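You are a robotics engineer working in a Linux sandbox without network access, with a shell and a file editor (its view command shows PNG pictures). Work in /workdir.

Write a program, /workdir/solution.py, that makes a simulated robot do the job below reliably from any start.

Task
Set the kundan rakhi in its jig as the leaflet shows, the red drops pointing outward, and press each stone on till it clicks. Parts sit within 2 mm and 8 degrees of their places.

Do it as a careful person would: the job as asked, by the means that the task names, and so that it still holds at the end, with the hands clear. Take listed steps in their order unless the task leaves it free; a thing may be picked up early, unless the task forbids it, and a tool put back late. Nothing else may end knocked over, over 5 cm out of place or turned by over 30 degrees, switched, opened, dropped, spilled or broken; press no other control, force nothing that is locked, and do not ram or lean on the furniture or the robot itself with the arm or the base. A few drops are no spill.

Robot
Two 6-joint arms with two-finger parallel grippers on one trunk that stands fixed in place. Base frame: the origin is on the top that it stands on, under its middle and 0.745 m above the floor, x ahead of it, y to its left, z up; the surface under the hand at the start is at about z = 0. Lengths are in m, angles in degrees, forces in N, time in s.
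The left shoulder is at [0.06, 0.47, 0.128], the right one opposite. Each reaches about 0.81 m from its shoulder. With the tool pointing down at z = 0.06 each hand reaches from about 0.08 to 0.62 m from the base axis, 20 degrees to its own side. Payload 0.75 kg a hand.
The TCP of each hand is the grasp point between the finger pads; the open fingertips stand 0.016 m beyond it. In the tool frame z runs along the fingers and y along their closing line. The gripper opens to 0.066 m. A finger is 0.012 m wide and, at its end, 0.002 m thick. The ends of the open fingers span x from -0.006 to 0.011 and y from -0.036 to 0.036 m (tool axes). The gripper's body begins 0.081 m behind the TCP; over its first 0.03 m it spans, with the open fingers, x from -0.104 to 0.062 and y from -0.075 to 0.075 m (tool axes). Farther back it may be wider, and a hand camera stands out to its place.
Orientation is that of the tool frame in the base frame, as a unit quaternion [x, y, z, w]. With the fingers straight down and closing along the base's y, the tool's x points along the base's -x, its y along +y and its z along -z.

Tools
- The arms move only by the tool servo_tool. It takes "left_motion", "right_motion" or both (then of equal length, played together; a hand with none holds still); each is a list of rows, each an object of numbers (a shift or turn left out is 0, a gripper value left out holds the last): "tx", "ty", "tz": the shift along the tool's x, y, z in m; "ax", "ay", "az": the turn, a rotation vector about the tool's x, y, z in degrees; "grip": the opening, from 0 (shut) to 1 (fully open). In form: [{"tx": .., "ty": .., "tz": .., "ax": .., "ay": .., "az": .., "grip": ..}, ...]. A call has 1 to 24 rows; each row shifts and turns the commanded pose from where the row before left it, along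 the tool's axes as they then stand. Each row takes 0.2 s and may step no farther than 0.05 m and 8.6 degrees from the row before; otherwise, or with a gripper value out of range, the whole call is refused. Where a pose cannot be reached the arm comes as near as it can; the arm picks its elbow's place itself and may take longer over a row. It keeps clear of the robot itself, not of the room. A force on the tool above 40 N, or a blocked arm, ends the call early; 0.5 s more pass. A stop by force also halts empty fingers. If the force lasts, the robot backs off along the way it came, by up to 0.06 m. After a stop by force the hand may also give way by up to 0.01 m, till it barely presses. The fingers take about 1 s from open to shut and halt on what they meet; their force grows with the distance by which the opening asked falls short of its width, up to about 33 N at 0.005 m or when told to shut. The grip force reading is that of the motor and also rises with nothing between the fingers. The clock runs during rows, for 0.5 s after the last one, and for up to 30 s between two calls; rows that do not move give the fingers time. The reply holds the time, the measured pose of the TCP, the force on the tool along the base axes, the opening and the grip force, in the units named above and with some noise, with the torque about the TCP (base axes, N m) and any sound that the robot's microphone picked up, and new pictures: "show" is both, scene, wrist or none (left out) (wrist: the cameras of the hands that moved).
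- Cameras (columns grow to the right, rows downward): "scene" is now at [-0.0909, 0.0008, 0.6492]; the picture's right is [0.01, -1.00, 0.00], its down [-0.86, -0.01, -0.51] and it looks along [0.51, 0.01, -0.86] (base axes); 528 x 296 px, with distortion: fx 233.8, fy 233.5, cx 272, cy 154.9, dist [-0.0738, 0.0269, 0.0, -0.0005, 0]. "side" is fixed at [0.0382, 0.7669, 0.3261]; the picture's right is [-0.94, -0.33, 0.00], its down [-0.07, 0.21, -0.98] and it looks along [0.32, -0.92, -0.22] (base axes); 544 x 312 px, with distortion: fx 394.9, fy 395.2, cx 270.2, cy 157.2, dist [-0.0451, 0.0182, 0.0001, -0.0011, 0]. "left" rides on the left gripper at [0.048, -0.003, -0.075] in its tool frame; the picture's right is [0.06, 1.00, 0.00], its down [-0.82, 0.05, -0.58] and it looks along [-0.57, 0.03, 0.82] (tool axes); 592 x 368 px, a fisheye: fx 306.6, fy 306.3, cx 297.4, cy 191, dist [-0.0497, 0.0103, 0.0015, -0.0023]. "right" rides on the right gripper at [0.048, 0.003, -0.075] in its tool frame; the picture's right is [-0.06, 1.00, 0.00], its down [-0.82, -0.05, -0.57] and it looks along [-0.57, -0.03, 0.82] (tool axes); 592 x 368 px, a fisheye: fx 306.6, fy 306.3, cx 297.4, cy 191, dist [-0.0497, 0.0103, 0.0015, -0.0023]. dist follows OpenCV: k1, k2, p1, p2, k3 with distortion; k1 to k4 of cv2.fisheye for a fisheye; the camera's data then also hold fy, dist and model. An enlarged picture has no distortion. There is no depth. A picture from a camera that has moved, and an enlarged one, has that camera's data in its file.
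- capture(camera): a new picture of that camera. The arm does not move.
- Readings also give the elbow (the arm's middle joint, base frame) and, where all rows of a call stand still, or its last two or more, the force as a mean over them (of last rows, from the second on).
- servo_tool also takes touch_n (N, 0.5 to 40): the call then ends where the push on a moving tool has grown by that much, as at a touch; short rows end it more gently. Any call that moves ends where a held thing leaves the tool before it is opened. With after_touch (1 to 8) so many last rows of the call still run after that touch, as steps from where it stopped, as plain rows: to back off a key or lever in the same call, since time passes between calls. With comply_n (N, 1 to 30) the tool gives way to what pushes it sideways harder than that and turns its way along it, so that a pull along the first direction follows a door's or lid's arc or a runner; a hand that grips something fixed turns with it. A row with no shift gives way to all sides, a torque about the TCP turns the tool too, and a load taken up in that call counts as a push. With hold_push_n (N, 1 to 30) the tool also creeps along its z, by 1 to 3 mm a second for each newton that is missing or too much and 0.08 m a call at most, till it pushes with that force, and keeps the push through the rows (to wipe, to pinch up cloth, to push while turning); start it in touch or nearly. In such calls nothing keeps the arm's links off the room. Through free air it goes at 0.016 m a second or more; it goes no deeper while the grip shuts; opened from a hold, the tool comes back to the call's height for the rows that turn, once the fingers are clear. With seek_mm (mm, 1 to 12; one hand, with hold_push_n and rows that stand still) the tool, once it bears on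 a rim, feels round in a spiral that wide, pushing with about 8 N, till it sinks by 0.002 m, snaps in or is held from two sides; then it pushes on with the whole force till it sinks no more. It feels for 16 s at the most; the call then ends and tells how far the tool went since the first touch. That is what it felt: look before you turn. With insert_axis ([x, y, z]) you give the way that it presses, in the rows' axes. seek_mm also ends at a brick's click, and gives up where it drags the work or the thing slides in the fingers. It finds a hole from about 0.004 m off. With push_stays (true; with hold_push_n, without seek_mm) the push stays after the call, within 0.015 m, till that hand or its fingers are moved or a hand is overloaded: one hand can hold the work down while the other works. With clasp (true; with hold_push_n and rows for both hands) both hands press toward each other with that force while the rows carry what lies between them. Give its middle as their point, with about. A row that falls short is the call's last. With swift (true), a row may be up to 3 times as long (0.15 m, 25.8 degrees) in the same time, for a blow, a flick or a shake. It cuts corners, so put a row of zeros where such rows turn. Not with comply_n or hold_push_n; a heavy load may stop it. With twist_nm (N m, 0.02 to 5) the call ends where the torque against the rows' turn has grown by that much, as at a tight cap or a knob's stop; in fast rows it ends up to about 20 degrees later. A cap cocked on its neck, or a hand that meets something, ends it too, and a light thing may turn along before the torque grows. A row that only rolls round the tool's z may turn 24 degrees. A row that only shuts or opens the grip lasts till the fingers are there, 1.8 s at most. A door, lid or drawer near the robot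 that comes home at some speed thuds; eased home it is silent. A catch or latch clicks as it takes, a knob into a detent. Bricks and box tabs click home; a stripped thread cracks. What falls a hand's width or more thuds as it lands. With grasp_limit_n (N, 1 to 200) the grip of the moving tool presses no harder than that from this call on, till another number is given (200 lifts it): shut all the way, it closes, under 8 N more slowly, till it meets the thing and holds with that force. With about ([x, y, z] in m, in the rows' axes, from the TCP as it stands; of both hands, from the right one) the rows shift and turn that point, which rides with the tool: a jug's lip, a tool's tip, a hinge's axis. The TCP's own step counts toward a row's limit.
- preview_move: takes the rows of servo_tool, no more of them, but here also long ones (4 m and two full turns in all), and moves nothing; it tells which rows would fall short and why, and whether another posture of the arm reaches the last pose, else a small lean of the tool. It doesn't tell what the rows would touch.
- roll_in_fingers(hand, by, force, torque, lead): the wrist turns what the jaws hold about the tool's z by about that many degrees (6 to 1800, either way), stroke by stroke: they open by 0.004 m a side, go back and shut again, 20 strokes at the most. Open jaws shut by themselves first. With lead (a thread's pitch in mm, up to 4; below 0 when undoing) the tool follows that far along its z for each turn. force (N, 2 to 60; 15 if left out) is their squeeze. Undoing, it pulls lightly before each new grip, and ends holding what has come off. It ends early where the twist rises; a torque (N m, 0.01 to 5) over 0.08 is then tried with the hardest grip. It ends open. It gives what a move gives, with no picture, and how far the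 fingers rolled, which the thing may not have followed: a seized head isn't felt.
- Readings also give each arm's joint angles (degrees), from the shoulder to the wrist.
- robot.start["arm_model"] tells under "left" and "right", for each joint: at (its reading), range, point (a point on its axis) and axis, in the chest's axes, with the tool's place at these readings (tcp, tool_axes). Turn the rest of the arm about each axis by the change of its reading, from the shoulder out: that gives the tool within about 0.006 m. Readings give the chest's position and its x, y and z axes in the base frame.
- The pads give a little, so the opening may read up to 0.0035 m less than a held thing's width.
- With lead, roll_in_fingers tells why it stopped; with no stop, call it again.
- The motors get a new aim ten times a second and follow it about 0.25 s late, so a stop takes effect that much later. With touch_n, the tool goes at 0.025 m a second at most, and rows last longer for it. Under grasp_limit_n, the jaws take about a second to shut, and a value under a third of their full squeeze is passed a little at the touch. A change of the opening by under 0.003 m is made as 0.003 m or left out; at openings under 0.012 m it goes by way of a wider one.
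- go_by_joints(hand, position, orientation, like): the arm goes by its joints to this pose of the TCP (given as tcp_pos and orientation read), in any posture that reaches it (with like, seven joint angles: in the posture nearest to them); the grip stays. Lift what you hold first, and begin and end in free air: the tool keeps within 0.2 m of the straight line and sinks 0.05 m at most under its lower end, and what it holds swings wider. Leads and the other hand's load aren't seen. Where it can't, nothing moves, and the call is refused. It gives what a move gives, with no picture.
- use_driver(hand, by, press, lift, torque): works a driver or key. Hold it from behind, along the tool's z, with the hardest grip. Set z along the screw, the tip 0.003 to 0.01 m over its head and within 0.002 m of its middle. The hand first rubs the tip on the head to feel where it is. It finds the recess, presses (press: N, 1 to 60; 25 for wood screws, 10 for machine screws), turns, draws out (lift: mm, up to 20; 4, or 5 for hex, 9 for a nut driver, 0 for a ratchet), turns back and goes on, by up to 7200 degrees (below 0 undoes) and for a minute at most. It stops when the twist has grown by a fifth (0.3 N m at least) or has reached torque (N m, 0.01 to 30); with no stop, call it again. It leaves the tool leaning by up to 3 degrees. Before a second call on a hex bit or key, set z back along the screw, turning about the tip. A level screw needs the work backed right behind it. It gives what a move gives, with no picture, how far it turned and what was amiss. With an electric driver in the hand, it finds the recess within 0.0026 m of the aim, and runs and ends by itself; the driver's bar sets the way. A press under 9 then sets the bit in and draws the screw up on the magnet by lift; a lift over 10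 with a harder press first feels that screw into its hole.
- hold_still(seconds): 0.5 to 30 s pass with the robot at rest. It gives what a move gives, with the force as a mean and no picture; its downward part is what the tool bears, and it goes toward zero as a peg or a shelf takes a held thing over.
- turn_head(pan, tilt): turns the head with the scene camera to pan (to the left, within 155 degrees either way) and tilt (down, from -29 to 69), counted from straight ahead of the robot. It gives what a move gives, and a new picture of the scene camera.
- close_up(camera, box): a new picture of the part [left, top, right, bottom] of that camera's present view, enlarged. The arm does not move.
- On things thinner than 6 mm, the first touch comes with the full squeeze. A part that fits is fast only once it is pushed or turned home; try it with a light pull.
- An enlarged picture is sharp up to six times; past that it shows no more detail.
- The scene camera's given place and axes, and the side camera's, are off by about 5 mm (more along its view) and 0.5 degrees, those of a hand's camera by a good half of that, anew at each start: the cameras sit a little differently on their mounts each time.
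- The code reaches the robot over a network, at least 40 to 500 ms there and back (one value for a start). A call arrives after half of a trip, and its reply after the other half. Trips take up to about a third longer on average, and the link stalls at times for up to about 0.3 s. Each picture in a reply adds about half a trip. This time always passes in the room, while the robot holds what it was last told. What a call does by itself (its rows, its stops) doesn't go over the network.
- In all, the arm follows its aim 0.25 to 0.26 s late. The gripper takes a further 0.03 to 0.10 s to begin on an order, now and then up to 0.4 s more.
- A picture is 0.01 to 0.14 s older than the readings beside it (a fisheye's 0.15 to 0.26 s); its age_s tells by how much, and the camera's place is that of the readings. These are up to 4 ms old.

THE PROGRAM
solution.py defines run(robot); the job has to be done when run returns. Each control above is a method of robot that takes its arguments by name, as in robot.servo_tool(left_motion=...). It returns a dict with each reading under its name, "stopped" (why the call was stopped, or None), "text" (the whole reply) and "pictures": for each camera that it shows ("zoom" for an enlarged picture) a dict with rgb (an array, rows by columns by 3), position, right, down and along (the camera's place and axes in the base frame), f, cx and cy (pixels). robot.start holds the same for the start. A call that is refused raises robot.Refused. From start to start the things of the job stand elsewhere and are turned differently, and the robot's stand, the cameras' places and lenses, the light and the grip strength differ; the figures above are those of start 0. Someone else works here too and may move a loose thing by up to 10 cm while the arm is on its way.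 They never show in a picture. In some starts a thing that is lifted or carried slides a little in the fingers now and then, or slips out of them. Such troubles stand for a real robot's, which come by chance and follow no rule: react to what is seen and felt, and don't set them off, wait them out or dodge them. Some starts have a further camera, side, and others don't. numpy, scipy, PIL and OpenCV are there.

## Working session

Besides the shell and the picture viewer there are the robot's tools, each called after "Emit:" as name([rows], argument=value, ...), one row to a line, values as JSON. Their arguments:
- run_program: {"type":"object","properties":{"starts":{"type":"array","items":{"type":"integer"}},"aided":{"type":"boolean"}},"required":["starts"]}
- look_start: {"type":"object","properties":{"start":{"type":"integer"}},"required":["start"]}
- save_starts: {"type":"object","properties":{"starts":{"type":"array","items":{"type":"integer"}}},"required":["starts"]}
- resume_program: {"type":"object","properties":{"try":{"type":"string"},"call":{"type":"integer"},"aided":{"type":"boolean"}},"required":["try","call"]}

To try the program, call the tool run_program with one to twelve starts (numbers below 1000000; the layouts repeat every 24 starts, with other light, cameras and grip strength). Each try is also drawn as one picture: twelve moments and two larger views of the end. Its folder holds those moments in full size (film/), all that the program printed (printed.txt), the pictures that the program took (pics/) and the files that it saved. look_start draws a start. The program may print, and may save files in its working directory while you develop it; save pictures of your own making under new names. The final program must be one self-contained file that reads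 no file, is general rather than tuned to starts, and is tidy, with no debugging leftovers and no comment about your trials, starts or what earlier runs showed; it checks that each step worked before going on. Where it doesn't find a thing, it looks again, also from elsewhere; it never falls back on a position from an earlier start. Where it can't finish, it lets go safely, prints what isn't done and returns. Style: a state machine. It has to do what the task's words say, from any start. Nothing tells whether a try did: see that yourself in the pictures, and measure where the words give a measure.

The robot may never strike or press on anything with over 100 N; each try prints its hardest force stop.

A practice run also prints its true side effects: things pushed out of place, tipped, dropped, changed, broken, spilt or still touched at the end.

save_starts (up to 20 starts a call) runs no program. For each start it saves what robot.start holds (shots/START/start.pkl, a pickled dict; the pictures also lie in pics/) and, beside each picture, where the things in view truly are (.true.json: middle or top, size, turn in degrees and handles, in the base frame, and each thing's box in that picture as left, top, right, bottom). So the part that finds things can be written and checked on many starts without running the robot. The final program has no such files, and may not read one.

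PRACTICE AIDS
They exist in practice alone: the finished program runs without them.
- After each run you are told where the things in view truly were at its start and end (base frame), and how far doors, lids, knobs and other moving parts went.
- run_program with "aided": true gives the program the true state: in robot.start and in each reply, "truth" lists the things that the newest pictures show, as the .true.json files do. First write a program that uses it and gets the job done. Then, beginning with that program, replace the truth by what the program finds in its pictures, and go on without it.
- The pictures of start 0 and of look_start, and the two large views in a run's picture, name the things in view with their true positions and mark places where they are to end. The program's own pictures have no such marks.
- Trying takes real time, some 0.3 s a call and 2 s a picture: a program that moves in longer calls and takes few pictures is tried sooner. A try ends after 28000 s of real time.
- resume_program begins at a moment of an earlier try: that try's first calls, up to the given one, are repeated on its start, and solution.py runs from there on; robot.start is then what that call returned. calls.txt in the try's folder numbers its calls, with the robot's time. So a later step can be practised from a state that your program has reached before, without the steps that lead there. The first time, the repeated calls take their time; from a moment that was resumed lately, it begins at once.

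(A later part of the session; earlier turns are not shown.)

```bash
cd /workdir && ls && wc -l src/*.py solution.py && cat src/g_job.py
```

```text
__pycache__
an10.py
an11.py
an12.py
an13.py
an14.py
an15.py
an16.py
an6.py
an7.py
an8.py
an9.py
b2.py
build.sh
bundle.pkl
bundle.py
dev.py
f2.py
mont.py
old
ov.py
p1.py
pics
plot.py
rec.py
runs
s1.py
s2.py
s3.py
shots
solution.py
src
start0
t1.py
x1.py
x2.py
x3.py
x4.py
x5.py
x6.py
x7.py
x8.py
x9.py
    80 src/a_geometry.py
   158 src/b_shapes.py
   234 src/c_vision.py
   272 src/d_arm.py
    66 src/e_survey.py
    71 src/f_plan.py
   427 src/g_job.py
  1357 solution.py
  2665 total


# -------------------------------------------------------------- state machine

# Heights over the backing's felt.
ON_POST, ON_MAT, ON_TABLE = -7.0, -17.0, -27.0
TRAVEL_HEIGHT = 42.0

CHART_HEIGHT = 19.0
HEAD_TURNS = ((0, 57), (35, 57), (-35, 57), (0, 40), (0, 69), (70, 57), (-70, 57))
JIG_WIDTH = 100.0
GOOD_SUPPORT = 0.45
CLEAR_SUPPORT = 0.66
MOST_SETBACKS = 12


class Job:
    """Each state is a method that does its step, checks it and returns the next state."""

    def __init__(self, robot):
        self.robot = robot
        self.arms = [Arm(robot, side) for side in ("left", "right")]
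        self.arm = None
        self.jig = None
        self.patches = []       # what the head camera saw lying about
        self.backings = {}      # the backing's pose by each arm's own measure
        self.begin(0)

    def begin(self, step):
        self.step = step        # the leaflet's step that is being done
        self.setbacks = 0
        self.refuted = []       # places where the part has been looked for in vain
        self.part = None        # the part's pose where it lies, or lay last
        self.grasp = None       # the tool's pose on the part, as planned
        self.held = None        # the part's pose in the tool frame, while it is held
        self.seat = None        # the part's pose on the backing
        self.tries = 0          # how often it has been brought there in this grip
        self.placed = False     # whether it has been let go there
        self.tamps = 0

    def run(self):
        state = self.survey
        state = self.robot.resume(self) or state  #D
        while state and self.setbacks < MOST_SETBACKS + 3:
            self.robot.mark(self, state)  #D
            try:
                state = state()
            except (Setback, self.robot.Refused) as setback:
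                print(f"Step {self.step + 1}: {setback}")
                self.robot.say("SETBACK", setback)  #D
                self.setbacks += 1
                state = self.recover if self.setbacks < MOST_SETBACKS and self.step < len(LEAFLET) else self.finish
        if self.step < len(LEAFLET):
            print("Not done:", ", ".join(kind.name for kind, _ in LEAFLET[self.step:]))

    @property
    def kind(self):
        return LEAFLET[self.step][0]

    @property
    def backing(self):
        return self.backing_for(self.arm)

    def backing_for(self, arm):
        return self.backings.get(arm, shift(*self.jig[:2], FELT_HEIGHT))

    def built(self):
        """The parts that are set, on the backing."""
        return [solid for kind, seat in LEAFLET[:self.step] for solid in moved(kind.shape, seat)]

    def rakhi(self):
        return moved(BACKING + self.built(), self.backing)

    def is_holding(self):
        return self.held is not None and abs(self.arm.width + 1.2 - 2 * self.kind.half) < 2

    def off_seat(self, part):
        """How far a pose of the part is from its seat: aside, above, turned and leaning."""
        off = inverse(self.backing @ self.seat) @ part
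        return np.hypot(*off[:2, 3]), off[2, 3], abs(wrapped(heading(off), self.kind.period)), lean(off)

    def over_seat(self, height):
        """The tool's pose that holds the part over its seat."""
        return shift(z=height) @ self.backing @ self.seat @ inverse(self.held)

    # Moves and looks that several states share.

    def travel(self, goal, opening=None):
        self.arm.go(raised(self.arm.tool), raised(goal), goal, opening=opening)

    def reach(self, goal, opening=None):
        """Goes straight to a pose if it is close by, and over the top if not."""
        if np.linalg.norm((goal - self.arm.tool)[:2, 3]) > 20 or abs(heading(inverse(self.arm.tool) @ goal)) > 15:
            self.travel(goal, opening)
        else:
            self.arm.go(goal, opening=opening)

    def let_go(self):
        arm = self.arm
        arm.grip(2 * self.kind.half + (6 if self.kind.is_stone else 3.6))
        self.part, self.held = levelled(arm.tool @ self.held), None
        arm.go(shift(z=20) @ arm.tool)
        arm.grip(2 * self.kind.half + 25)

    def sight(self, shape, guess, radius, uncertainty, reach, around=(), **search):
        view = self.arm.look(guess[:3, 3], radius + reach)
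        fit = find_shape(view, shape, guess, uncertainty, reach, around=[*self.arm.fingers(), *around], **search)
        self.robot.sighted(self, view, guess, fit)  #D
        return view, fit

    def sight_part(self, guess, uncertainty, reach, **search):
        """The part's pose close to a guess, or None. A picture tells distance poorly, so the guess has a say."""
        view, fit = self.sight(self.kind.shape, guess, 1.5 * self.kind.half + 3, uncertainty, reach,
                               self.rakhi(), **search)
        ray = guess[:3, 3] - view.camera[:3, 3]
        nearer = ray * (ray @ (guess - fit.pose)[:3, 3]) / (ray @ ray)
        nearer *= min(0.5, 0.8 / max(np.linalg.norm(nearer), 1e-6))
        return shift(*nearer) @ fit.pose if fit.support > GOOD_SUPPORT else None

    def find_part(self, reach, levels):
        """The pose of the part within reach of where it is thought to be, at one of some levels, or None."""
        kind, fits = self.kind, []
        view = self.arm.look(self.part[:3, 3], 1.5 * kind.half + 3 + reach)
        for solid in moved(self.built(), self.backing):
            view.ignore(solid)
        for level in levels:
            middle = view.on_level(view.project(self.part[:3, 3]), self.backing[2, 3] + level)
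            guess, tilt = pose(self.part[:3, :3], middle), 0.5 if level < -5 else 5
            fit = find_shape(view, kind.shape, guess, spread(reach, (tilt, tilt, 90)), reach,
                             range(0, kind.period, 15 if kind.is_stone else 6), around=self.arm.fingers())
            self.robot.sighted(self, view, guess, fit)  #D
            if fit.support > GOOD_SUPPORT and (not kind.is_stone or view.gem_of(fit.pose) == kind.surface):
                fits.append(fit)
                if fit.support > CLEAR_SUPPORT:
                    break
        return levelled(max(fits, key=lambda fit: fit.support).pose) if fits else None

    def sight_backing(self):
        in_hand = [] if self.held is None else moved(self.kind.shape, self.arm.tool @ self.held)
        for scale in (1, 3):
            _, fit = self.sight(BACKING + untraced(self.built()), levelled(self.backing), 50,
                                spread(1.5, (0.4, 0.4, 2)) * scale ** 2, 5 * scale, in_hand,
                                headings=np.array([0, -2, 2, -4, 4]) * scale, rises=(0,) if scale == 1 else (0, 3))
            if fit.support > GOOD_SUPPORT:
                self.backings[self.arm] = fit.pose
                return
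        raise Setback("the backing is not seen")

    def sight_held(self):
        for scale in (1, 3):
            part = self.sight_part(self.arm.tool @ self.held, spread(1, 2) * scale ** 2, 3 * scale)
            if part is not None:
                self.held = inverse(self.arm.tool) @ part
                return
        raise Setback(f"the {self.kind.name} is not seen in the fingers")

    def scene_view(self, box):
        return View(self.robot.close_up(camera="scene", box=box)["pictures"]["zoom"])

    # The states.

    def survey(self):
        """Finds the jig and what lies around it with the head camera."""
        for arm in self.arms:
            park(arm)
        for pan, tilt in HEAD_TURNS:
            lens = self.robot.turn_head(pan=pan, tilt=tilt)["pictures"]["scene"]
            whole = self.scene_view([0, 0, *lens["rgb"].shape[1::-1]])
            jig = jig_among(patches_on([whole], (300, 0, CHART_HEIGHT), 600, 3))
            if jig is None:
                continue
            views = [self.scene_view(box_around(lens, camera_pose(lens), jig.middle + [x, y, 0], 115))
                     for x, y in product((-60, 110), (-150, 150))]
            self.patches = patches_on(views, jig.middle, 350, 1)
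            self.jig = (jig_among(self.patches) or jig).middle
            self.robot.say("  jig", self.jig, len(self.patches))  #D
            return self.choose
        raise Setback("the jig is not seen")

    def choose(self):
        """Picks the part for the leaflet's next step, and the arm and grasp for it."""
        if self.step == len(LEAFLET):
            return self.finish
        kind, seat = LEAFLET[self.step]
        options = []
        for patch in sorted(self.patches, key=lambda patch: patch.doubt(2 * kind.half, kind.surface)):
            doubt = patch.doubt(2 * kind.half, kind.surface)
            if options and doubt > options[0][1] + 3:
                break
            for arm in self.arms:
                backing = self.backing_for(arm)
                part = shift(*(patch.middle - self.jig)[:2], ON_POST) @ levelled(backing)
                cost, grasp = best_grasp(arm, kind, part, seat, backing)
                if grasp is not None and all(np.hypot(*(part - other)[:2, 3]) > 20 for other in self.refuted):
                    options.append((cost + 2 * (arm is not self.arm), doubt, arm, part, grasp))
        if not options:
            raise Setback(f"no {kind.name} is seen within reach")
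        cost, doubt, arm, part, grasp = min(options, key=lambda option: option[0])
        self.robot.say("  plan", arm.side, round(cost, 1), round(doubt, 1), part[:3, 3], "tilt", round(180 - lean(grasp)))  #D
        if self.arm not in (None, arm):
            park(self.arm)
        self.arm = arm
        if arm not in self.backings:
            return self.calibrate
        self.part, self.grasp = part, grasp
        return self.locate

    def calibrate(self):
        """Learns the arm's errors from views of the backing and of its own fingers."""
        arm, shape = self.arm, BACKING + untraced(self.built())
        calibration = Calibration(arm, self.backing)
        views = varied_views(arm, self.backing, 10)
        for tool in views:
            self.travel(shift(*calibration.backing[:3, 3] - calibration.first[:3, 3]) @ tool, FULL_OPENING)
            if calibration.sightings:
                view, fit = self.sight(shape, calibration.backing, 52, spread(5, 3), 10,
                                       headings=(-2, 0, 2), rises=(-4, 0, 4))
            else:
                view, fit = self.sight(shape, calibration.backing, 50, spread(15, 6), 30,
                                       headings=range(-42, 43, 6), rises=range(-18, 19, 6))
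                fit = fit_shape(view, shape, fit.pose, spread(15, 6), arm.fingers(), reaches=(14, 8, 5, 3, 3))
            if fit.support > GOOD_SUPPORT:
                calibration.add(view, fit)
        if len(calibration.sightings) < 5:
            raise Setback("the backing is not seen")
        ray = FINGERTIP - arm.mount[:3, 3]
        self.travel(pose(views[0][:3, :3], calibration.backing[:3, 3]) @ shift(*-FINGERTIP - 0.55 * ray))
        for opening in (45, 30):
            arm.grip(opening)
            view = arm.look(carry(arm.tool, FINGERTIP), 32)
            fit = find_shape(view, finger_shape(arm.width), arm.tool, spread(4, 0.4), 10,
                             rises=(-6, -3, 0, 3, 6), around=moved(shape, calibration.backing))
            self.robot.say("   fingers", deg(vector_of(inverse(arm.tool) @ fit.pose)), round(fit.support, 2), fit.edges)  #D
            if fit.support > GOOD_SUPPORT:
                calibration.add(view, fit, of_fingers=True)
        self.backings[arm] = calibration.backing
        self.robot.say("  offsets", np.degrees(arm.offsets), "mount", deg(vector_of(inverse(arm.given_mount) @ arm.mount)), "B", deg(vector_of(self.backing)))  #D
        return self.choose

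    def locate(self):
        """Finds the part with the hand camera: on its post, or else anywhere about that place."""
        arm, kind, place = self.arm, self.kind, self.part
        self.travel(shift(z=35) @ place @ self.grasp, 2 * kind.half + 14)
        part = self.find_part(18, [ON_POST])
        if part is None:
            arm.go(shift(z=50) @ arm.tool, opening=FULL_OPENING)
            part = self.find_part(50, [ON_MAT, 0, ON_POST, STEP, 2 * STEP, 3 * STEP, ON_TABLE])
        if part is None:
            self.refuted.append(place)
            self.part = None
            raise Setback(f"the {kind.name} is not where it was thought to be")
        self.part = part
        return self.take

    def take(self):
        """Grips the part at the right height."""
        arm, kind = self.arm, self.kind
        _, grasp = best_grasp(arm, kind, self.part, LEAFLET[self.step][1], self.backing)
        if grasp is None:
            self.part = None
            raise Setback(f"the {kind.name} is out of this arm's reach")
        self.grasp = grasp
        self.reach(shift(z=14) @ self.part @ grasp, 2 * kind.half + 14)
        for slack in (0, 0.2, 0.5, 1, np.inf):
            self.correct_part()
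            arm.settle(self.part @ grasp, FINGERTIP, aside=0.9, height=0.5)
            self.correct_part()
            self.held, self.tries, arm.clicked = inverse(grasp), 0, False
            arm.grip(0)
            if not self.is_holding():
                raise Setback(f"the fingers did not close on the {kind.name}")
            sunk = -arm.gap(self.part @ grasp, FINGERTIP)[2]
            self.robot.say("   width", round(arm.width - 2 * kind.half, 1), "sunk", round(sunk, 1))  #D
            if -0.7 - slack < sunk < 1.3 + slack:
                break
            self.let_go_in_place()
        self.held = inverse(arm.tool) @ self.part
        self.held[1, 3] = 0
        taken = self.part[:2, 3] - self.backing[:2, 3] + self.jig[:2]
        self.patches = [patch for patch in self.patches if np.hypot(*patch.middle[:2] - taken) > 20]
        return self.bring

    def correct_part(self):
        part = self.sight_part(self.part, spread(2, (0.5, 0.5, 3)), 3)
        if part is None:
            raise Setback(f"the {self.kind.name} is not between the fingers")
        self.part = levelled(part)

    def let_go_in_place(self):
        self.arm.grip(2 * self.kind.half + 14)
        self.held = None

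    def bring(self):
        """Carries the part to just over its seat."""
        arm, kind = self.arm, self.kind
        self.tries += 1
        arm.go(shift(z=12) @ arm.tool)
        _, self.seat = best_seat(arm, kind, LEAFLET[self.step][1], inverse(self.held), self.backing)
        self.reach(self.over_seat(kind.hover + 12))
        self.sight_held()
        self.sight_backing()
        arm.settle(self.over_seat(kind.hover), self.held[:3, 3], aside=0.6, height=1.0)
        self.robot.say("   hover", self.off_seat_now())  #D
        return self.press if kind.is_stone else self.lower

    def off_seat_now(self):  #D
        return deg(vector_of(inverse(self.backing @ self.seat) @ self.arm.tool @ self.held))  #D

    def lower(self):
        """Lowers a border or the tile over its step."""
        arm = self.arm
        arm.creep(self.over_seat(1.5), self.held[:3, 3], aside=0.7, height=0.7, steps=10, stride=3.0)
        self.robot.say("   lowered", self.off_seat_now(), arm.push)  #D
        aside, above, _, _ = self.off_seat(arm.tool @ self.held)
        if above > 4 or aside > (0.9 if above > 2.6 else 2):
            raise Setback(f"the {self.kind.name} does not go over its step")
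        return self.release

    def press(self):
        """Presses a stone on its stud till it clicks."""
        arm = self.arm
        arm.creep(self.over_seat(1.0), self.held[:3, 3], aside=1.5, height=1.0, steps=8, stride=3.0)
        self.robot.say("   lowered", self.off_seat_now(), arm.push)  #D
        arm.push_till_click(self.held[:3, 3], most=22)
        aside, above, _, _ = self.off_seat(arm.tool @ self.held)
        if arm.clicked or self.tries > 1 and aside < 3 and above < 2:
            return self.release
        raise Setback(f"the {self.kind.name} did not click")

    def release(self):
        self.placed = True
        self.let_go()
        return self.inspect

    def inspect(self):
        """Checks that the part sits in its place, and that a stone has clicked."""
        arm, kind = self.arm, self.kind
        if self.setbacks or self.tamps:
            self.reach(shift(z=20 + 3 * self.setbacks) @ self.backing @ self.seat @ self.grasp, 2 * kind.half + 25)
        self.sight_backing()
        part = self.sight_part(self.backing @ self.seat, spread(2, (2, 2, 5)), 4)
        aside, above, turned, leaning = (np.inf,) * 4 if part is None else self.off_seat(part)
        self.robot.say("   SEATED", np.array([aside, above, turned, leaning]))  #D
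        if kind.is_stone:
            if not arm.clicked and aside < 2 and self.tamps < 2:
                return self.tamp
            sits = arm.clicked or aside < 2 and above < 1.2
        else:
            sits = aside < 1.8 and above < 1.2 and turned < 7 and leaning < 3.5
        if not sits:
            self.placed, self.tamps = False, 0
            self.part = self.part if part is None else levelled(part)
            raise Setback(f"the {kind.name} does not sit in its place")
        self.begin(self.step + 1)
        return self.choose

    def tamp(self):
        """Presses a stone that sits loose on its stud with the fingertips."""
        arm = self.arm
        self.tamps += 1
        top = carry(self.backing @ self.seat, (0, 0, STONE_TOP + 1))
        goal = pose(arm.tool[:3, :3], top) @ shift(*-FINGERTIP)
        arm.grip(0)
        arm.settle(shift(z=4) @ goal, FINGERTIP, aside=0.6, height=1.0)
        arm.creep(goal, FINGERTIP, aside=1.5, height=0.7, steps=8, stride=3.0)
        arm.push_till_click(FINGERTIP, most=29)
        arm.go(shift(z=15) @ arm.tool)
        return self.inspect

    def put_down(self):
        """Lays the part on the mat beside the jig, to take it anew."""
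        arm, kind = self.arm, self.kind
        way = -arm.outward(self.backing)
        spot = self.backing[:3, 3] + way * (JIG_WIDTH / 2 + 1.5 * kind.half + 15) + [0, 0, ON_MAT + 1.5]
        goal = pose(levelled(arm.tool @ self.held)[:3, :3], spot) @ self.grasp
        self.travel(shift(z=14) @ goal)
        arm.settle(goal, FINGERTIP, aside=3, height=1.0)
        self.let_go()
        return self.locate if self.setbacks < MOST_SETBACKS else self.finish

    def recover(self):
        """Gets the hand clear after a setback and takes the step up again from where it stands."""
        if self.is_holding():
            if self.arm.clicked or self.placed:
                return self.release
            return self.bring if self.tries < 4 else self.put_down
        if self.held is not None:
            self.let_go()
            self.part[2, 3] = min(self.part[2, 3], self.backing[2, 3])
        if self.placed:
            return self.inspect
        return self.survey if self.part is None else self.locate

    def finish(self):
        """Lets go of what is still held and takes the hands clear."""
        if self.is_holding() and not self.arm.clicked and self.setbacks <= MOST_SETBACKS:
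            return self.put_down
        if self.held is not None:
            self.let_go()
        for arm in self.arms:
            park(arm)
        return None


def raised(tool):
    """A tool's pose, lifted till the fingertips pass over everything."""
    lowest = carry(tool, FINGERTIP + [[0, 35, 0], [0, -35, 0]])[:, 2].min()
    return shift(z=max(FELT_HEIGHT + TRAVEL_HEIGHT - lowest, 0)) @ tool


def park(arm):
    place = shift(*arm.chain.shoulder + [270, 0, 130]) @ DOWN
    if np.linalg.norm(arm.tool[:3, 3] - place[:3, 3]) > 30:
        arm.go(shift(z=max(130 - arm.tool[2, 3], 0)) @ arm.tool, place)


def jig_among(patches):
    jig = min(patches, key=lambda patch: patch.doubt(JIG_WIDTH, "red"), default=None)
    return jig if jig and jig.doubt(JIG_WIDTH, "red") < 5 else None


def run(robot):
    robot = Rec(robot)  #D
    try: Job(robot).run()  #D
    finally: robot.save()  #D
    return  #D
    Job(robot).run()
```

```bash
cd /workdir && cat src/d_arm.py && cat rec.py && cat build.sh
```

```text
# ----------------------------------------------------------------------- arms

FULL_OPENING = 66.0
WRIST_TO_TCP = 200.0
LONGEST_STRETCH = 600.0
FRICTION_BAND = np.array([0.2, 0.85, 0.5, 0.2, 0.2, 0.15]) * DEGREE
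COMPLIANCE = 1 / np.array([43e3, 200e3, 180e3, 10.4e3, 37.1e3, 10.4e3])     # radians per N mm


class Setback(Exception):
    """A step did not go as it should."""


def rows_for(change):
    """The rows of servo_tool that add up to a change of pose, in a straight line."""
    ahead, twist = np.split(vector_of(change), 2)
    count = int(max(np.linalg.norm(ahead) / 45, np.linalg.norm(twist) / (8 * DEGREE))) + 1
    steps = [motion(np.r_[0, 0, 0, -twist * k / count])[:3, :3] @ ahead for k in range(count)]
    return [dict(zip(("tx", "ty", "tz", "ax", "ay", "az"), (np.r_[step / 1000, twist / DEGREE] / count).tolist()))
            for step in steps]


class Chain:
    """The kinematics of one arm."""

    def __init__(self, model, chest):
        self.used = [k for k, axis in enumerate(model["axis"]) if any(axis)]
        self.rest = np.array(model["at"])[self.used] * DEGREE
        self.points = (np.array(model["point"])[self.used] + chest) * 1000
        axes = np.array(model["axis"])[self.used]
        self.axes = axes / np.linalg.norm(axes, axis=1, keepdims=True)
        self.limits = np.array(model["range"])[self.used] * DEGREE
        self.home = pose(Rotation.from_matrix(np.array(model["tool_axes"]).T).as_matrix(),
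                         (np.array(model["tcp"]) + chest) * 1000)
        self.shoulder = self.points[1]

    def forward(self, joints):
        """The tool's pose, and its motion about the base's origin for each joint."""
        link, axes, points = np.eye(4), [], []
        for axis, point, angle in zip(self.axes, self.points, joints - self.rest):
            axes.append(link[:3, :3] @ axis)
            points.append(link[:3, :3] @ point + link[:3, 3])
            rotation = cv2.Rodrigues(axis * angle)[0]
            link = link @ pose(rotation, point - rotation @ point)
        return link @ self.home, np.c_[np.cross(points, axes), axes].T

    def tool(self, joints):
        return self.forward(joints)[0]

    def stretch(self, tool):
        return np.linalg.norm(carry(tool, (0, 0, -WRIST_TO_TCP)) - self.shoulder)

    def solve(self, goal, joints=None):
        """The joint angles for a tool pose, or None."""
        if joints is None:
            toward = goal[:2, 3] - self.shoulder[:2]
            joints = np.array([np.arctan2(toward[1], toward[0]) * self.axes[0, 2], 0.4, 1.3, 0, 1.4, 0])
            joints[5] = heading(inverse(self.tool(joints)) @ goal) * DEGREE * np.sign(
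                self.axes[5] @ self.home[:3, 2])
        for _ in range(40):
            tool, jacobian = self.forward(joints)
            miss = vector_of(inverse(tool) @ goal)
            if abs(miss).max() < 1e-5:
                return np.r_[joints[:5], wrapped(joints[5], 2 * np.pi)]
            step = np.linalg.lstsq(adjoint(inverse(tool)) @ jacobian, miss, rcond=None)[0]
            joints = joints + step * min(1, 0.4 / abs(step).max())
        return None


class Arm:
    """One arm with its gripper and camera. Poses are true ones: the readings, less their errors."""

    def __init__(self, robot, side):
        self.robot, self.side = robot, side
        self.chain = Chain(robot.start["arm_model"][side], np.array(robot.start["chest position"]))
        self.lens = robot.start["pictures"][side]
        self.take(robot.start)
        self.given_mount = inverse(self.chain.tool(self.joints)) @ camera_pose(self.lens)
        self.mount = self.given_mount
        self.offsets = np.zeros(6)
        self.aim = self.chain.tool(self.joints)
        self.sag = np.array([0, -0.45, 0, 0, 0, 0]) * DEGREE
        self.clicked = False

    def take(self, reply):
        read = pose(Rotation.from_quat(reply[self.side + "_orientation"]).as_matrix(),
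                    np.array(reply[self.side + "_tcp_pos"]) * 1000)
        rounded = np.array(reply[self.side + "_joint angles"])[self.chain.used] * DEGREE
        exact = self.chain.solve(read, rounded)
        self.joints = rounded if exact is None else exact
        self.width = reply[self.side + "_width"] * 1000
        self.push = reply[self.side + "_wrist_force"][2]

    @property
    def tool(self):
        return self.chain.tool(self.joints + self.offsets)

    def fingers(self):
        return moved(finger_shape(self.width), self.tool)

    def joints_for(self, goal, stretch=591.0, margin=8.0):
        """The readings at which the tool has a pose, or None if it is out of reach."""
        joints = self.chain.solve(goal) if self.chain.stretch(goal) <= stretch else None
        if joints is None:
            return None
        joints = wrapped(joints - self.offsets, 2 * np.pi)
        low, high = self.chain.limits.T
        return joints if ((joints > low + margin * DEGREE) & (joints < high - margin * DEGREE)).all() else None

    def near(self, goal, joints=None):
        """The readings for a pose close to given ones."""
        joints = self.joints if joints is None else joints
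        exact = self.chain.solve(goal, joints + self.offsets)
        if exact is None:
            raise Setback("out of reach")
        return joints + wrapped(exact - self.offsets - joints, 2 * np.pi)

    def outward(self, goal):
        way = np.r_[goal[:2, 3] - self.chain.shoulder[:2], 0]
        return way / np.linalg.norm(way)

    def drawn_in(self, goal):
        """A pose, shifted toward the shoulder if it is too far."""
        return shift(*-1.1 * max(self.chain.stretch(goal) - LONGEST_STRETCH, 0) * self.outward(goal)) @ goal

    def play(self, rows):
        reply = self.robot.servo_tool(**{self.side + "_motion": rows})
        self.take(reply)
        self.clicked |= any(sound in str(reply.get("heard")) for sound in ("snap", "click"))
        if reply.get("heard"): self.robot.say("  heard", reply["heard"])  #D
        if "leant" in reply["text"]: self.robot.say("  LEANT")  #D
        if reply["stopped"]:
            self.aim = self.chain.tool(self.joints)
            raise Setback(reply["stopped"])
        if "out of reach" in reply["text"]:
            self.aim = self.chain.tool(self.joints + self.sag)
            raise Setback("the arm fell short")

    def send(self, aims, opening=None, rest=1):
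        """Plays a path of the motors' aims, given as joint angles."""
        poses = [self.aim, *map(self.chain.tool, aims)]
        rows = [row for before, after in zip(poses, poses[1:]) for row in rows_for(inverse(before) @ after)]
        rows += [{"tx": 0.0} for _ in range(rest)]
        if opening is not None:
            rows[0]["grip"] = float(np.clip(opening / FULL_OPENING, 0, 1))
        for first in range(0, len(rows), 24):
            self.play(rows[first:first + 24])
        self.aim = poses[-1]

    def grip(self, opening):
        self.send([], opening, rest=4)

    def follow(self, path, opening=None):
        """Moves through free air along joint readings, aiming past each joint's friction and sag."""
        aims, lead = [], self.sag + 1
        for before, after in zip([self.joints, *path], path):
            last, lead = lead, self.sag + FRICTION_BAND * np.clip((after - before) / (0.05 * DEGREE), -1, 1)
            if abs(lead - last)[1:3].max() > FRICTION_BAND[2]:
                aims.append(before + lead)
            aims.append(after + lead)
        self.send(aims, opening)
        slid = abs(after - before) > 0.1 * DEGREE
        self.sag = np.clip(self.sag + 0.6 * slid * np.clip(after - self.joints, -DEGREE, DEGREE),
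                           -2 * DEGREE, 2 * DEGREE)

    def go(self, *goals, opening=None):
        """Moves in straight lines, turning the wrist the way its joints allow."""
        path = [self.joints]
        for goal in map(self.drawn_in, goals):
            start, end = path[-1], self.joints_for(goal, LONGEST_STRETCH + 2, margin=0)
            if end is None:
                raise Setback("out of reach")
            here = self.chain.tool(start + self.offsets)[:3, 3]
            count = int(max(np.linalg.norm(goal[:3, 3] - here) / 35, abs(end - start).max() / (7 * DEGREE))) + 1
            for share in np.arange(1, count + 1) / count:
                between = start + (end - start) * share
                turned = self.chain.tool(between + self.offsets)[:3, :3]
                path.append(self.near(self.drawn_in(pose(turned, here + (goal[:3, 3] - here) * share)), between))
        self.follow(path[1:], opening)

    def gap(self, goal, point):
        """How far a point of the tool lies from where it is at a pose."""
        return carry(self.tool, point) - carry(goal, point)

    def creep(self, goal, point, aside, height, steps=6, stride=6.0):
        """Sinks a point of the tool to where it is at a pose by the readings; tells if it got there."""
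        for step in range(steps + 1):
            gap = self.gap(goal, point)
            if stride < 6: self.robot.say("     creep", gap, self.push)  #D
            if np.hypot(*gap[:2]) < aside and abs(gap[2]) < height:
                return True
            aim = self.chain.solve(shift(*-0.65 * np.r_[gap[:2], min(gap[2], stride)]) @ self.aim, self.joints)
            if step == steps or gap[2] < -height or aim is None:
                return False
            self.send([aim], rest=0)

    def settle(self, goal, point, aside, height):
        """As creep, from free air. Friction makes a joint that turns back lag widely,
        so the tool comes down at a slant and creeps on the same way."""
        slant = carry(turn(z=45), 2.1 * self.outward(goal)) + [0, 0, 6]
        for slack in (1, 1.3, 1.6, 2, 2.5, 3, 3.5):
            self.follow([self.near(self.drawn_in(shift(*slant * share) @ goal)) for share in (2.7, 1.6, 1)])
            first = self.gap(goal, point) - slant  #D
            if self.creep(goal, point, aside * slack, height * slack):
                self.robot.say("  settled", slack, first, self.gap(goal, point), round(self.chain.stretch(goal)))  #D
                return
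        raise Setback("the hand does not get to its place")

    def push_till_click(self, point, most):
        """Pushes down at a point of the tool, harder and harder, and then eases off without lifting."""
        tool, motions = self.chain.forward(self.joints + self.offsets)
        down = np.array([0, 0, -1.0])
        give = COMPLIANCE * (motions.T @ np.r_[down, np.cross(carry(tool, point), down)])
        start = self.joints + self.sag
        for force in range(6, most + 7, 3):
            if self.clicked or self.push > most - 3:
                break
            self.send([start + give * force])
            self.robot.say("     push", force, carry(self.tool, point) - carry(tool, point), self.push)  #D
        self.send([self.joints + self.sag + give * 2])
        self.robot.say("     eased", carry(self.tool, point) - carry(tool, point), self.push)  #D

    def look(self, point, radius):
        """An enlarged picture of what lies within a radius of a point."""
        box = box_around(self.lens, self.tool @ self.mount, point, radius)
        view = View(self.robot.close_up(camera=self.side, box=box)["pictures"]["zoom"])
        exact = self.chain.solve(view.camera @ inverse(self.given_mount), self.joints)
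        if exact is not None:
            self.joints = exact
        view.camera = self.tool @ self.mount
        return view


class Calibration:
    """Finds an arm's zero errors, its camera's mount and the backing's place from all sightings."""

    SIGMAS = np.r_[10, 10, 10, 1e-5, 1e-5, 1.0, [3 * DEGREE] * 6, [4] * 3, [0.35 * DEGREE] * 3]

    def __init__(self, arm, backing):
        self.arm, self.backing, self.first = arm, backing, backing
        self.sightings = []

    def add(self, view, fit, of_fingers=False):
        slack = spread(0.1, 0.3) if of_fingers else spread(0.2, 0.15)
        weight = fit.information @ np.linalg.inv(np.eye(6) + slack @ fit.information)
        self.sightings.append((None if of_fingers else self.arm.joints, inverse(view.camera) @ fit.pose, weight))
        for _ in range(3):
            self.improve()

    def improve(self):
        arm = self.arm
        state = np.r_[vector_of(inverse(self.first) @ self.backing), arm.offsets,
                      vector_of(inverse(arm.given_mount) @ arm.mount)]
        normal, gradient = np.diag(self.SIGMAS ** -2), state / self.SIGMAS ** 2
        for joints, seen, weight in self.sightings:
            jacobian = np.zeros((6, 18))
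            jacobian[:, 12:] = adjoint(inverse(seen))
            if joints is None:
                miss = vector_of(arm.mount @ seen)
            else:
                tool, motions = arm.chain.forward(joints + arm.offsets)
                miss = vector_of(inverse(self.backing) @ tool @ arm.mount @ seen)
                jacobian[:, :12] = np.c_[-np.eye(6), adjoint(inverse(self.backing)) @ motions]
            trust = weight / (1 + miss @ weight @ miss / 50)
            normal += jacobian.T @ trust @ jacobian
            gradient += jacobian.T @ trust @ miss
        step = -np.linalg.solve(normal, gradient)
        self.backing = self.backing @ motion(step[:6])
        arm.offsets = arm.offsets + step[6:12]
        arm.mount = arm.mount @ motion(step[12:])


import pickle, os, sys, types
np.set_printoptions(precision=2, suppress=True, linewidth=200)
RESUME = None
class _P(pickle.Pickler):
    def persistent_id(s, o):
        if isinstance(o, Rec): return 'robot'
        if isinstance(o, type) and globals().get(o.__name__) is o and o.__name__ in ('Arm', 'Chain', 'Patch', 'Solid', 'Kind', 'Calibration'): return o.__name__
class Rec:
    def __init__(s, robot):
        s._r = robot; s.start = robot.start; s.Refused = robot.Refused; s.note = None; s.base = 0
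        if RESUME: s.start = pickle.load(open(f'/workdir/runs/{RESUME[0]}/log.pkl', 'rb'))[0][2]; s.base = RESUME[1]
        s.log = [('start', {}, s.start, None)]; s.out = open('notes.txt', 'w'); s.now = robot.start.get('t', 0); s.keep = []; s.states = []
    def __getattr__(s, n):
        f = getattr(s._r, n)
        def g(**kw):
            r = f(**kw); d = dict(r)
            d['pictures'] = {c: {k: v for k, v in p.items() if k != 'rgb'} for c, p in r.get('pictures', {}).items()}
            s.log.append((n, kw, d, s.note)); s.now = r.get('t', s.now); return r
        return g
    def say(s, *a):
        print('[%d %.0fs]' % (s.base + len(s.log) - 1, s.now), *a, file=s.out, flush=True)
    def mark(s, job, state):
        import io
        s.say(state.__name__, job.step, job.kind.name if job.step < 13 else '')
        lens = [a.__dict__.pop('lens') for a in job.arms]
        b = io.BytesIO(); _P(b).dump(job.__dict__); s.states.append((s.base + len(s.log) - 1, state.__name__, b.getvalue()))
        for a, l in zip(job.arms, lens): a.lens = l
    def resume(s, job):
        import io
        if not RESUME: return None
        st = [x for x in pickle.load(open(f'/workdir/runs/{RESUME[0]}/states.pkl', 'rb')) if x[0] == RESUME[1]]
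        st = [x for x in st if x[1] == RESUME[2]] or st
        u = type('U', (pickle.Unpickler,), dict(persistent_load=lambda _, n: s if n == 'robot' else globals()[n]))
        fresh = job.arms
        job.__dict__.update(u(io.BytesIO(st[0][2])).load())
        for a, f in zip(job.arms, fresh): a.__dict__ = {**f.__dict__, **a.__dict__}
        return getattr(job, RESUME[2])
    def sighted(s, job, view, guess, fit):
        f = sys._getframe(2); names = []
        while f.f_code.co_name != 'run': names.append(f.f_code.co_name); f = f.f_back
        tag = '/'.join(n.replace('sight_', '') for n in names[::-1] if n != 'sight_part')
        s.say('  ', tag, deg(vector_of(inverse(guess) @ fit.pose)), round(fit.support, 2), fit.edges)
        a = job.arm
        s.keep.append(dict(tag=tag, call=len(s.log) - 1, side=a.side, camera=view.camera, tool=a.tool, width=a.width, guess=guess, pose=fit.pose, support=fit.support, edges=fit.edges, kind=job.kind.name, backing=job.backing, step=job.step, held=job.held))
    def save(s):
        pickle.dump(s.log, open('log.pkl', 'wb')); pickle.dump(s.keep, open('keep.pkl', 'wb')); pickle.dump(s.states, open('states.pkl', 'wb'))
def deg(v): return np.r_[v[:3], np.degrees(v[3:])]
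cd /workdir
if [ "$1" = final ]; then cat src/[a-z]_*.py | grep -v '#D$' > solution.py; else cat src/[a-z]_*.py rec.py > solution.py; fi
python3 -m py_compile solution.py && wc -l solution.py
```

Emit:
run_program(starts=[0,8,13,4])

```text
start 0: the program ran to its end; ended at 797 s after 520 calls; force stops 0; side effects: none; picture: runs/023_start0/film.png
truly, at the start (base frame, m): crystal border middle [0.385, 0.195, 0.023], turned -90.0 degrees; ball chain border middle [0.303, 0.27, 0.023], turned -90.0 degrees; ruby border middle [0.385, 0.27, 0.023], turned -90.0 degrees; centre tile middle [0.315, 0.197, 0.022], turned -90.0 degrees; drop stone middle [0.408, -0.045, 0.024], turned 0.0 degrees; drop stone middle [0.408, -0.125, 0.024], turned 0.0 degrees; drop stone middle [0.364, -0.085, 0.024], turned 0.0 degrees; drop stone middle [0.32, -0.165, 0.024], turned 0.0 degrees; round stone middle [0.405, -0.085, 0.024], turned -90.0 degrees; round stone middle [0.361, -0.165, 0.024], turned -90.0 degrees; round stone middle [0.317, -0.045, 0.024], turned -90.0 degrees; round stone middle [0.317, -0.125, 0.024], turned -90.0 degrees; round stone middle [0.361, -0.125, 0.024], turned -90.0 degrees; rakhi backing middle [0.298, 0.065, 0.034], turned -90.0 degrees; rakhi tie middle [0.255, 0.169, 0.014]; rakhi board middle [0.323, 0.065, 0.014], turned -90.0 degrees
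truly, at the end (base frame, m): crystal border middle [0.297, 0.065, 0.03], turned -135.0 degrees; ball chain border middle [0.297, 0.065, 0.033], turned -135.0 degrees; ruby border middle [0.297, 0.065, 0.036], turned -135.0 degrees; centre tile middle [0.297, 0.065, 0.038], turned -135.0 degrees; drop stone middle [0.275, 0.043, 0.031], turned -134.0 degrees; drop stone middle [0.319, 0.087, 0.031], turned 45.0 degrees; drop stone middle [0.275, 0.086, 0.031], turned 137.0 degrees; drop stone middle [0.32, 0.044, 0.031], turned -20.0 degrees; round stone middle [0.26, 0.065, 0.031], turned -1.0 degrees; round stone middle [0.297, 0.102, 0.031], turned -44.0 degrees; round stone middle [0.334, 0.065, 0.031], turned -45.0 degrees; round stone middle [0.297, 0.028, 0.031], turned -45.0 degrees; round stone middle [0.297, 0.065, 0.044], turned -90.0 degrees; orange t-shirt middle [0.321, 0.505, 0.032], its own corners (two of the hem, then the upper outer ends) [[0.242, 0.5, 0.001], [0.314, 0.508, 0.001], [0.37, 0.406, 0.001], [0.266, 0.581, 0.001]], the middle of its top edge [0.405, 0.482, 0.005], 20% lying open; rakhi tie middle [0.255, 0.168, 0.014]

start 8: the program ran to its end; ended at 211 s after 159 calls; force stops 0; side effects: none; picture: runs/023_start8/film.png
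truly, at the start (base frame, m): crystal border middle [0.435, -0.005, 0.023], turned -90.0 degrees; ball chain border middle [0.353, 0.07, 0.023], turned -90.0 degrees; ruby border middle [0.435, 0.07, 0.023], turned -90.0 degrees; centre tile middle [0.365, -0.003, 0.022], turned -90.0 degrees; drop stone middle [0.458, -0.325, 0.024], turned 0.0 degrees; drop stone middle [0.414, -0.285, 0.024], turned 0.0 degrees; drop stone middle [0.37, -0.365, 0.024], turned 0.0 degrees; round stone middle [0.455, -0.285, 0.024], turned -90.0 degrees; round stone middle [0.411, -0.365, 0.024], turned -90.0 degrees; round stone middle [0.367, -0.245, 0.024], turned -90.0 degrees; round stone middle [0.367, -0.325, 0.024], turned -90.0 degrees; round stone middle [0.411, -0.325, 0.024], turned -90.0 degrees; orange t-shirt middle [0.371, 0.305, 0.032], its own corners (two of the hem, then the upper outer ends) [[0.292, 0.3, 0.001], [0.364, 0.308, 0.001], [0.42, 0.206, 0.001], [0.316, 0.381, 0.001]], the middle of its top edge [0.455, 0.282, 0.005], 20% lying open; rakhi tie middle [0.308, -0.237, 0.014]; rakhi backing middle [0.348, -0.135, 0.034], turned -90.0 degrees; rakhi board middle [0.373, -0.135, 0.014], turned -90.0 degrees
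truly, at the end (base frame, m): crystal border middle [0.349, -0.135, 0.03], turned -135.0 degrees; ball chain border middle [0.349, -0.135, 0.033], turned -134.0 degrees; ruby border middle [0.435, 0.07, 0.023], turned -90.0 degrees; centre tile middle [0.365, -0.003, 0.022], turned -90.0 degrees; drop stone middle [0.414, -0.285, 0.024], turned 0.0 degrees; drop stone middle [0.37, -0.365, 0.024], turned 0.0 degrees; round stone middle [0.411, -0.365, 0.024], turned -90.0 degrees; round stone middle [0.367, -0.245, 0.024], turned -90.0 degrees; round stone middle [0.367, -0.325, 0.024], turned -90.0 degrees; round stone middle [0.411, -0.325, 0.024], turned -90.0 degrees; orange t-shirt middle [0.371, 0.305, 0.032], its own corners (two of the hem, then the upper outer ends) [[0.292, 0.3, 0.001], [0.364, 0.308, 0.001], [0.42, 0.206, 0.001], [0.316, 0.381, 0.001]], the middle of its top edge [0.455, 0.282, 0.005], 20% lying open; rakhi tie middle [0.308, -0.237, 0.014]; rakhi backing middle [0.349, -0.135, 0.034], turned -90.0 degrees; rakhi board middle [0.373, -0.135, 0.014], turned -90.0 degrees
Step 2: the ball chain border does not sit in its place
Step 2: the ball chain border is not between the fingers
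Step 2: the fingers did not close on the ball chain border
Step 2: stopped in row 3 (right hand): the held thing left the tool; the commanded pose is now the measured one
Step 2: the ball chain border is not between the fingers
Step 2: the ball chain border is not between the fingers
Step 2: the ball chain border is not between the fingers
Step 2: the ball chain border is not between the fingers
Step 2: the ball chain border is not between the fingers
Step 2: the ball chain border is not between the fingers
Step 2: the ball chain border is not between the fingers
Step 2: the ball chain border is not between the fingers
Not done: ball chain border, ruby border, centre tile, white stone, red drop stone, red drop stone, red drop stone, red drop stone, green stone, green stone, green stone, green stone

start 13: the program ran to its end; ended at 364 s after 198 calls; force stops 0; side effects: none; picture: runs/023_start13/film.png
truly, at the start (base frame, m): crystal border middle [0.435, -0.005, 0.023], turned -90.0 degrees; ball chain border middle [0.353, 0.07, 0.023], turned -90.0 degrees; ruby border middle [0.435, 0.07, 0.023], turned -90.0 degrees; centre tile middle [0.365, -0.003, 0.022], turned -90.0 degrees; drop stone middle [0.458, -0.245, 0.024], turned 0.0 degrees; drop stone middle [0.458, -0.325, 0.024], turned 0.0 degrees; drop stone middle [0.414, -0.285, 0.024], turned 0.0 degrees; drop stone middle [0.37, -0.365, 0.024], turned 0.0 degrees; round stone middle [0.455, -0.285, 0.024], turned -90.0 degrees; round stone middle [0.411, -0.365, 0.024], turned -90.0 degrees; round stone middle [0.367, -0.245, 0.024], turned -90.0 degrees; round stone middle [0.367, -0.325, 0.024], turned -90.0 degrees; round stone middle [0.411, -0.325, 0.024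], turned -90.0 degrees; rakhi tie middle [0.305, -0.031, 0.014]; rakhi backing middle [0.348, -0.135, 0.034], turned -90.0 degrees; rakhi board middle [0.373, -0.135, 0.014], turned -90.0 degrees
truly, at the end (base frame, m): crystal border middle [0.435, -0.005, 0.023], turned -90.0 degrees; ball chain border middle [0.353, 0.07, 0.023], turned -90.0 degrees; ruby border middle [0.435, 0.07, 0.023], turned -90.0 degrees; centre tile middle [0.365, -0.003, 0.022], turned -90.0 degrees; drop stone middle [0.458, -0.245, 0.024], turned 0.0 degrees; drop stone middle [0.458, -0.325, 0.024], turned 0.0 degrees; drop stone middle [0.414, -0.285, 0.024], turned 0.0 degrees; drop stone middle [0.37, -0.365, 0.024], turned 0.0 degrees; round stone middle [0.455, -0.285, 0.024], turned -90.0 degrees; round stone middle [0.411, -0.365, 0.024], turned -90.0 degrees; round stone middle [0.367, -0.245, 0.024], turned -90.0 degrees; round stone middle [0.367, -0.325, 0.024], turned -90.0 degrees; round stone middle [0.411, -0.325, 0.024], turned -90.0 degrees; orange t-shirt middle [0.371, 0.304, 0.032], its own corners (two of the hem, then the upper outer ends) [[0.292, 0.3, 0.001], [0.364, 0.308, 0.001], [0.42, 0.206, 0.001], [0.316, 0.381, 0.001]], the middle of its top edge [0.455, 0.282, 0.005], 20% lying open; rakhi tie middle [0.308, -0.238, 0.014]; rakhi backing middle [0.348, -0.135, 0.034], turned -90.0 degrees
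Step 1: the crystal border is not where it was thought to be
Step 1: the crystal border is not where it was thought to be
Step 1: the crystal border is not where it was thought to be
Step 1: the crystal border is not where it was thought to be
Step 1: the crystal border is not where it was thought to be
Step 1: the crystal border is not where it was thought to be
Step 1: the crystal border is not where it was thought to be
Step 1: the crystal border is not where it was thought to be
Step 1: the crystal border is not where it was thought to be
Step 1: the crystal border is not where it was thought to be
Step 1: the crystal border is not where it was thought to be
Step 1: the crystal border is not where it was thought to be
Not done: crystal border, ball chain border, ruby border, centre tile, white stone, red drop stone, red drop stone, red drop stone, red drop stone, green stone, green stone, green stone, green stone

start 4: the program ran to its end; ended at 311 s after 160 calls; force stops 0; side effects: none; picture: runs/023_start4/film.png
truly, at the start (base frame, m): crystal border middle [0.335, -0.005, 0.023], turned -90.0 degrees; ball chain border middle [0.253, 0.07, 0.023], turned -90.0 degrees; ruby border middle [0.335, 0.07, 0.023], turned -90.0 degrees; centre tile middle [0.265, -0.003, 0.022], turned -90.0 degrees; drop stone middle [0.358, -0.245, 0.024], turned 0.0 degrees; drop stone middle [0.358, -0.325, 0.024], turned 0.0 degrees; drop stone middle [0.314, -0.285, 0.024], turned 0.0 degrees; drop stone middle [0.27, -0.365, 0.024], turned 0.0 degrees; round stone middle [0.355, -0.285, 0.024], turned -90.0 degrees; round stone middle [0.311, -0.365, 0.024], turned -90.0 degrees; round stone middle [0.267, -0.245, 0.024], turned -90.0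 degrees; round stone middle [0.267, -0.325, 0.024], turned -90.0 degrees; round stone middle [0.311, -0.325, 0.024], turned -90.0 degrees; rakhi tie middle [0.208, -0.237, 0.014]; rakhi backing middle [0.248, -0.135, 0.034], turned -90.0 degrees; orange t-shirt middle [0.271, 0.304, 0.032], its own corners (two of the hem, then the upper outer ends) [[0.192, 0.3, 0.001], [0.264, 0.308, 0.001], [0.32, 0.206, 0.001], [0.216, 0.381, 0.001]], the middle of its top edge [0.355, 0.282, 0.005], 20% lying open
truly, at the end (base frame, m): crystal border middle [0.335, -0.005, 0.023], turned -90.0 degrees; ball chain border middle [0.253, 0.07, 0.023], turned -90.0 degrees; ruby border middle [0.335, 0.07, 0.023], turned -90.0 degrees; centre tile middle [0.265, -0.003, 0.022], turned -90.0 degrees; drop stone middle [0.358, -0.245, 0.024], turned 0.0 degrees; drop stone middle [0.358, -0.325, 0.024], turned 0.0 degrees; drop stone middle [0.314, -0.285, 0.024], turned 0.0 degrees; drop stone middle [0.27, -0.365, 0.024], turned 0.0 degrees; round stone middle [0.355, -0.285, 0.024], turned -90.0 degrees; round stone middle [0.311, -0.365, 0.024], turned -90.0 degrees; round stone middle [0.267, -0.245, 0.024], turned -90.0 degrees; round stone middle [0.267, -0.325, 0.024], turned -90.0 degrees; round stone middle [0.311, -0.325, 0.024], turned -90.0 degrees; orange t-shirt middle [0.271, 0.304, 0.032], its own corners (two of the hem, then the upper outer ends) [[0.192, 0.3, 0.001], [0.264, 0.308, 0.001], [0.32, 0.206, 0.001], [0.216, 0.381, 0.001]], the middle of its top edge [0.355, 0.282, 0.005], 20% lying open; rakhi tie middle [0.208, -0.237, 0.014]; rakhi backing middle [0.248, -0.135, 0.034], turned -90.0 degrees
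Step 1: the crystal border is not between the fingers
Step 1: the crystal border is not between the fingers
Step 1: the crystal border is not between the fingers
Step 1: the crystal border is not between the fingers
Step 1: the crystal border is not between the fingers
Step 1: the crystal border is not between the fingers
Step 1: the crystal border is not between the fingers
Step 1: the crystal border is not where it was thought to be
Step 1: the crystal border is not where it was thought to be
Step 1: the crystal border is not where it was thought to be
Step 1: the crystal border is not where it was thought to be
Step 1: the crystal border is not where it was thought to be
Not done: crystal border, ball chain border, ruby border, centre tile, white stone, red drop stone, red drop stone, red drop stone, red drop stone, green stone, green stone, green stone, green stone
```

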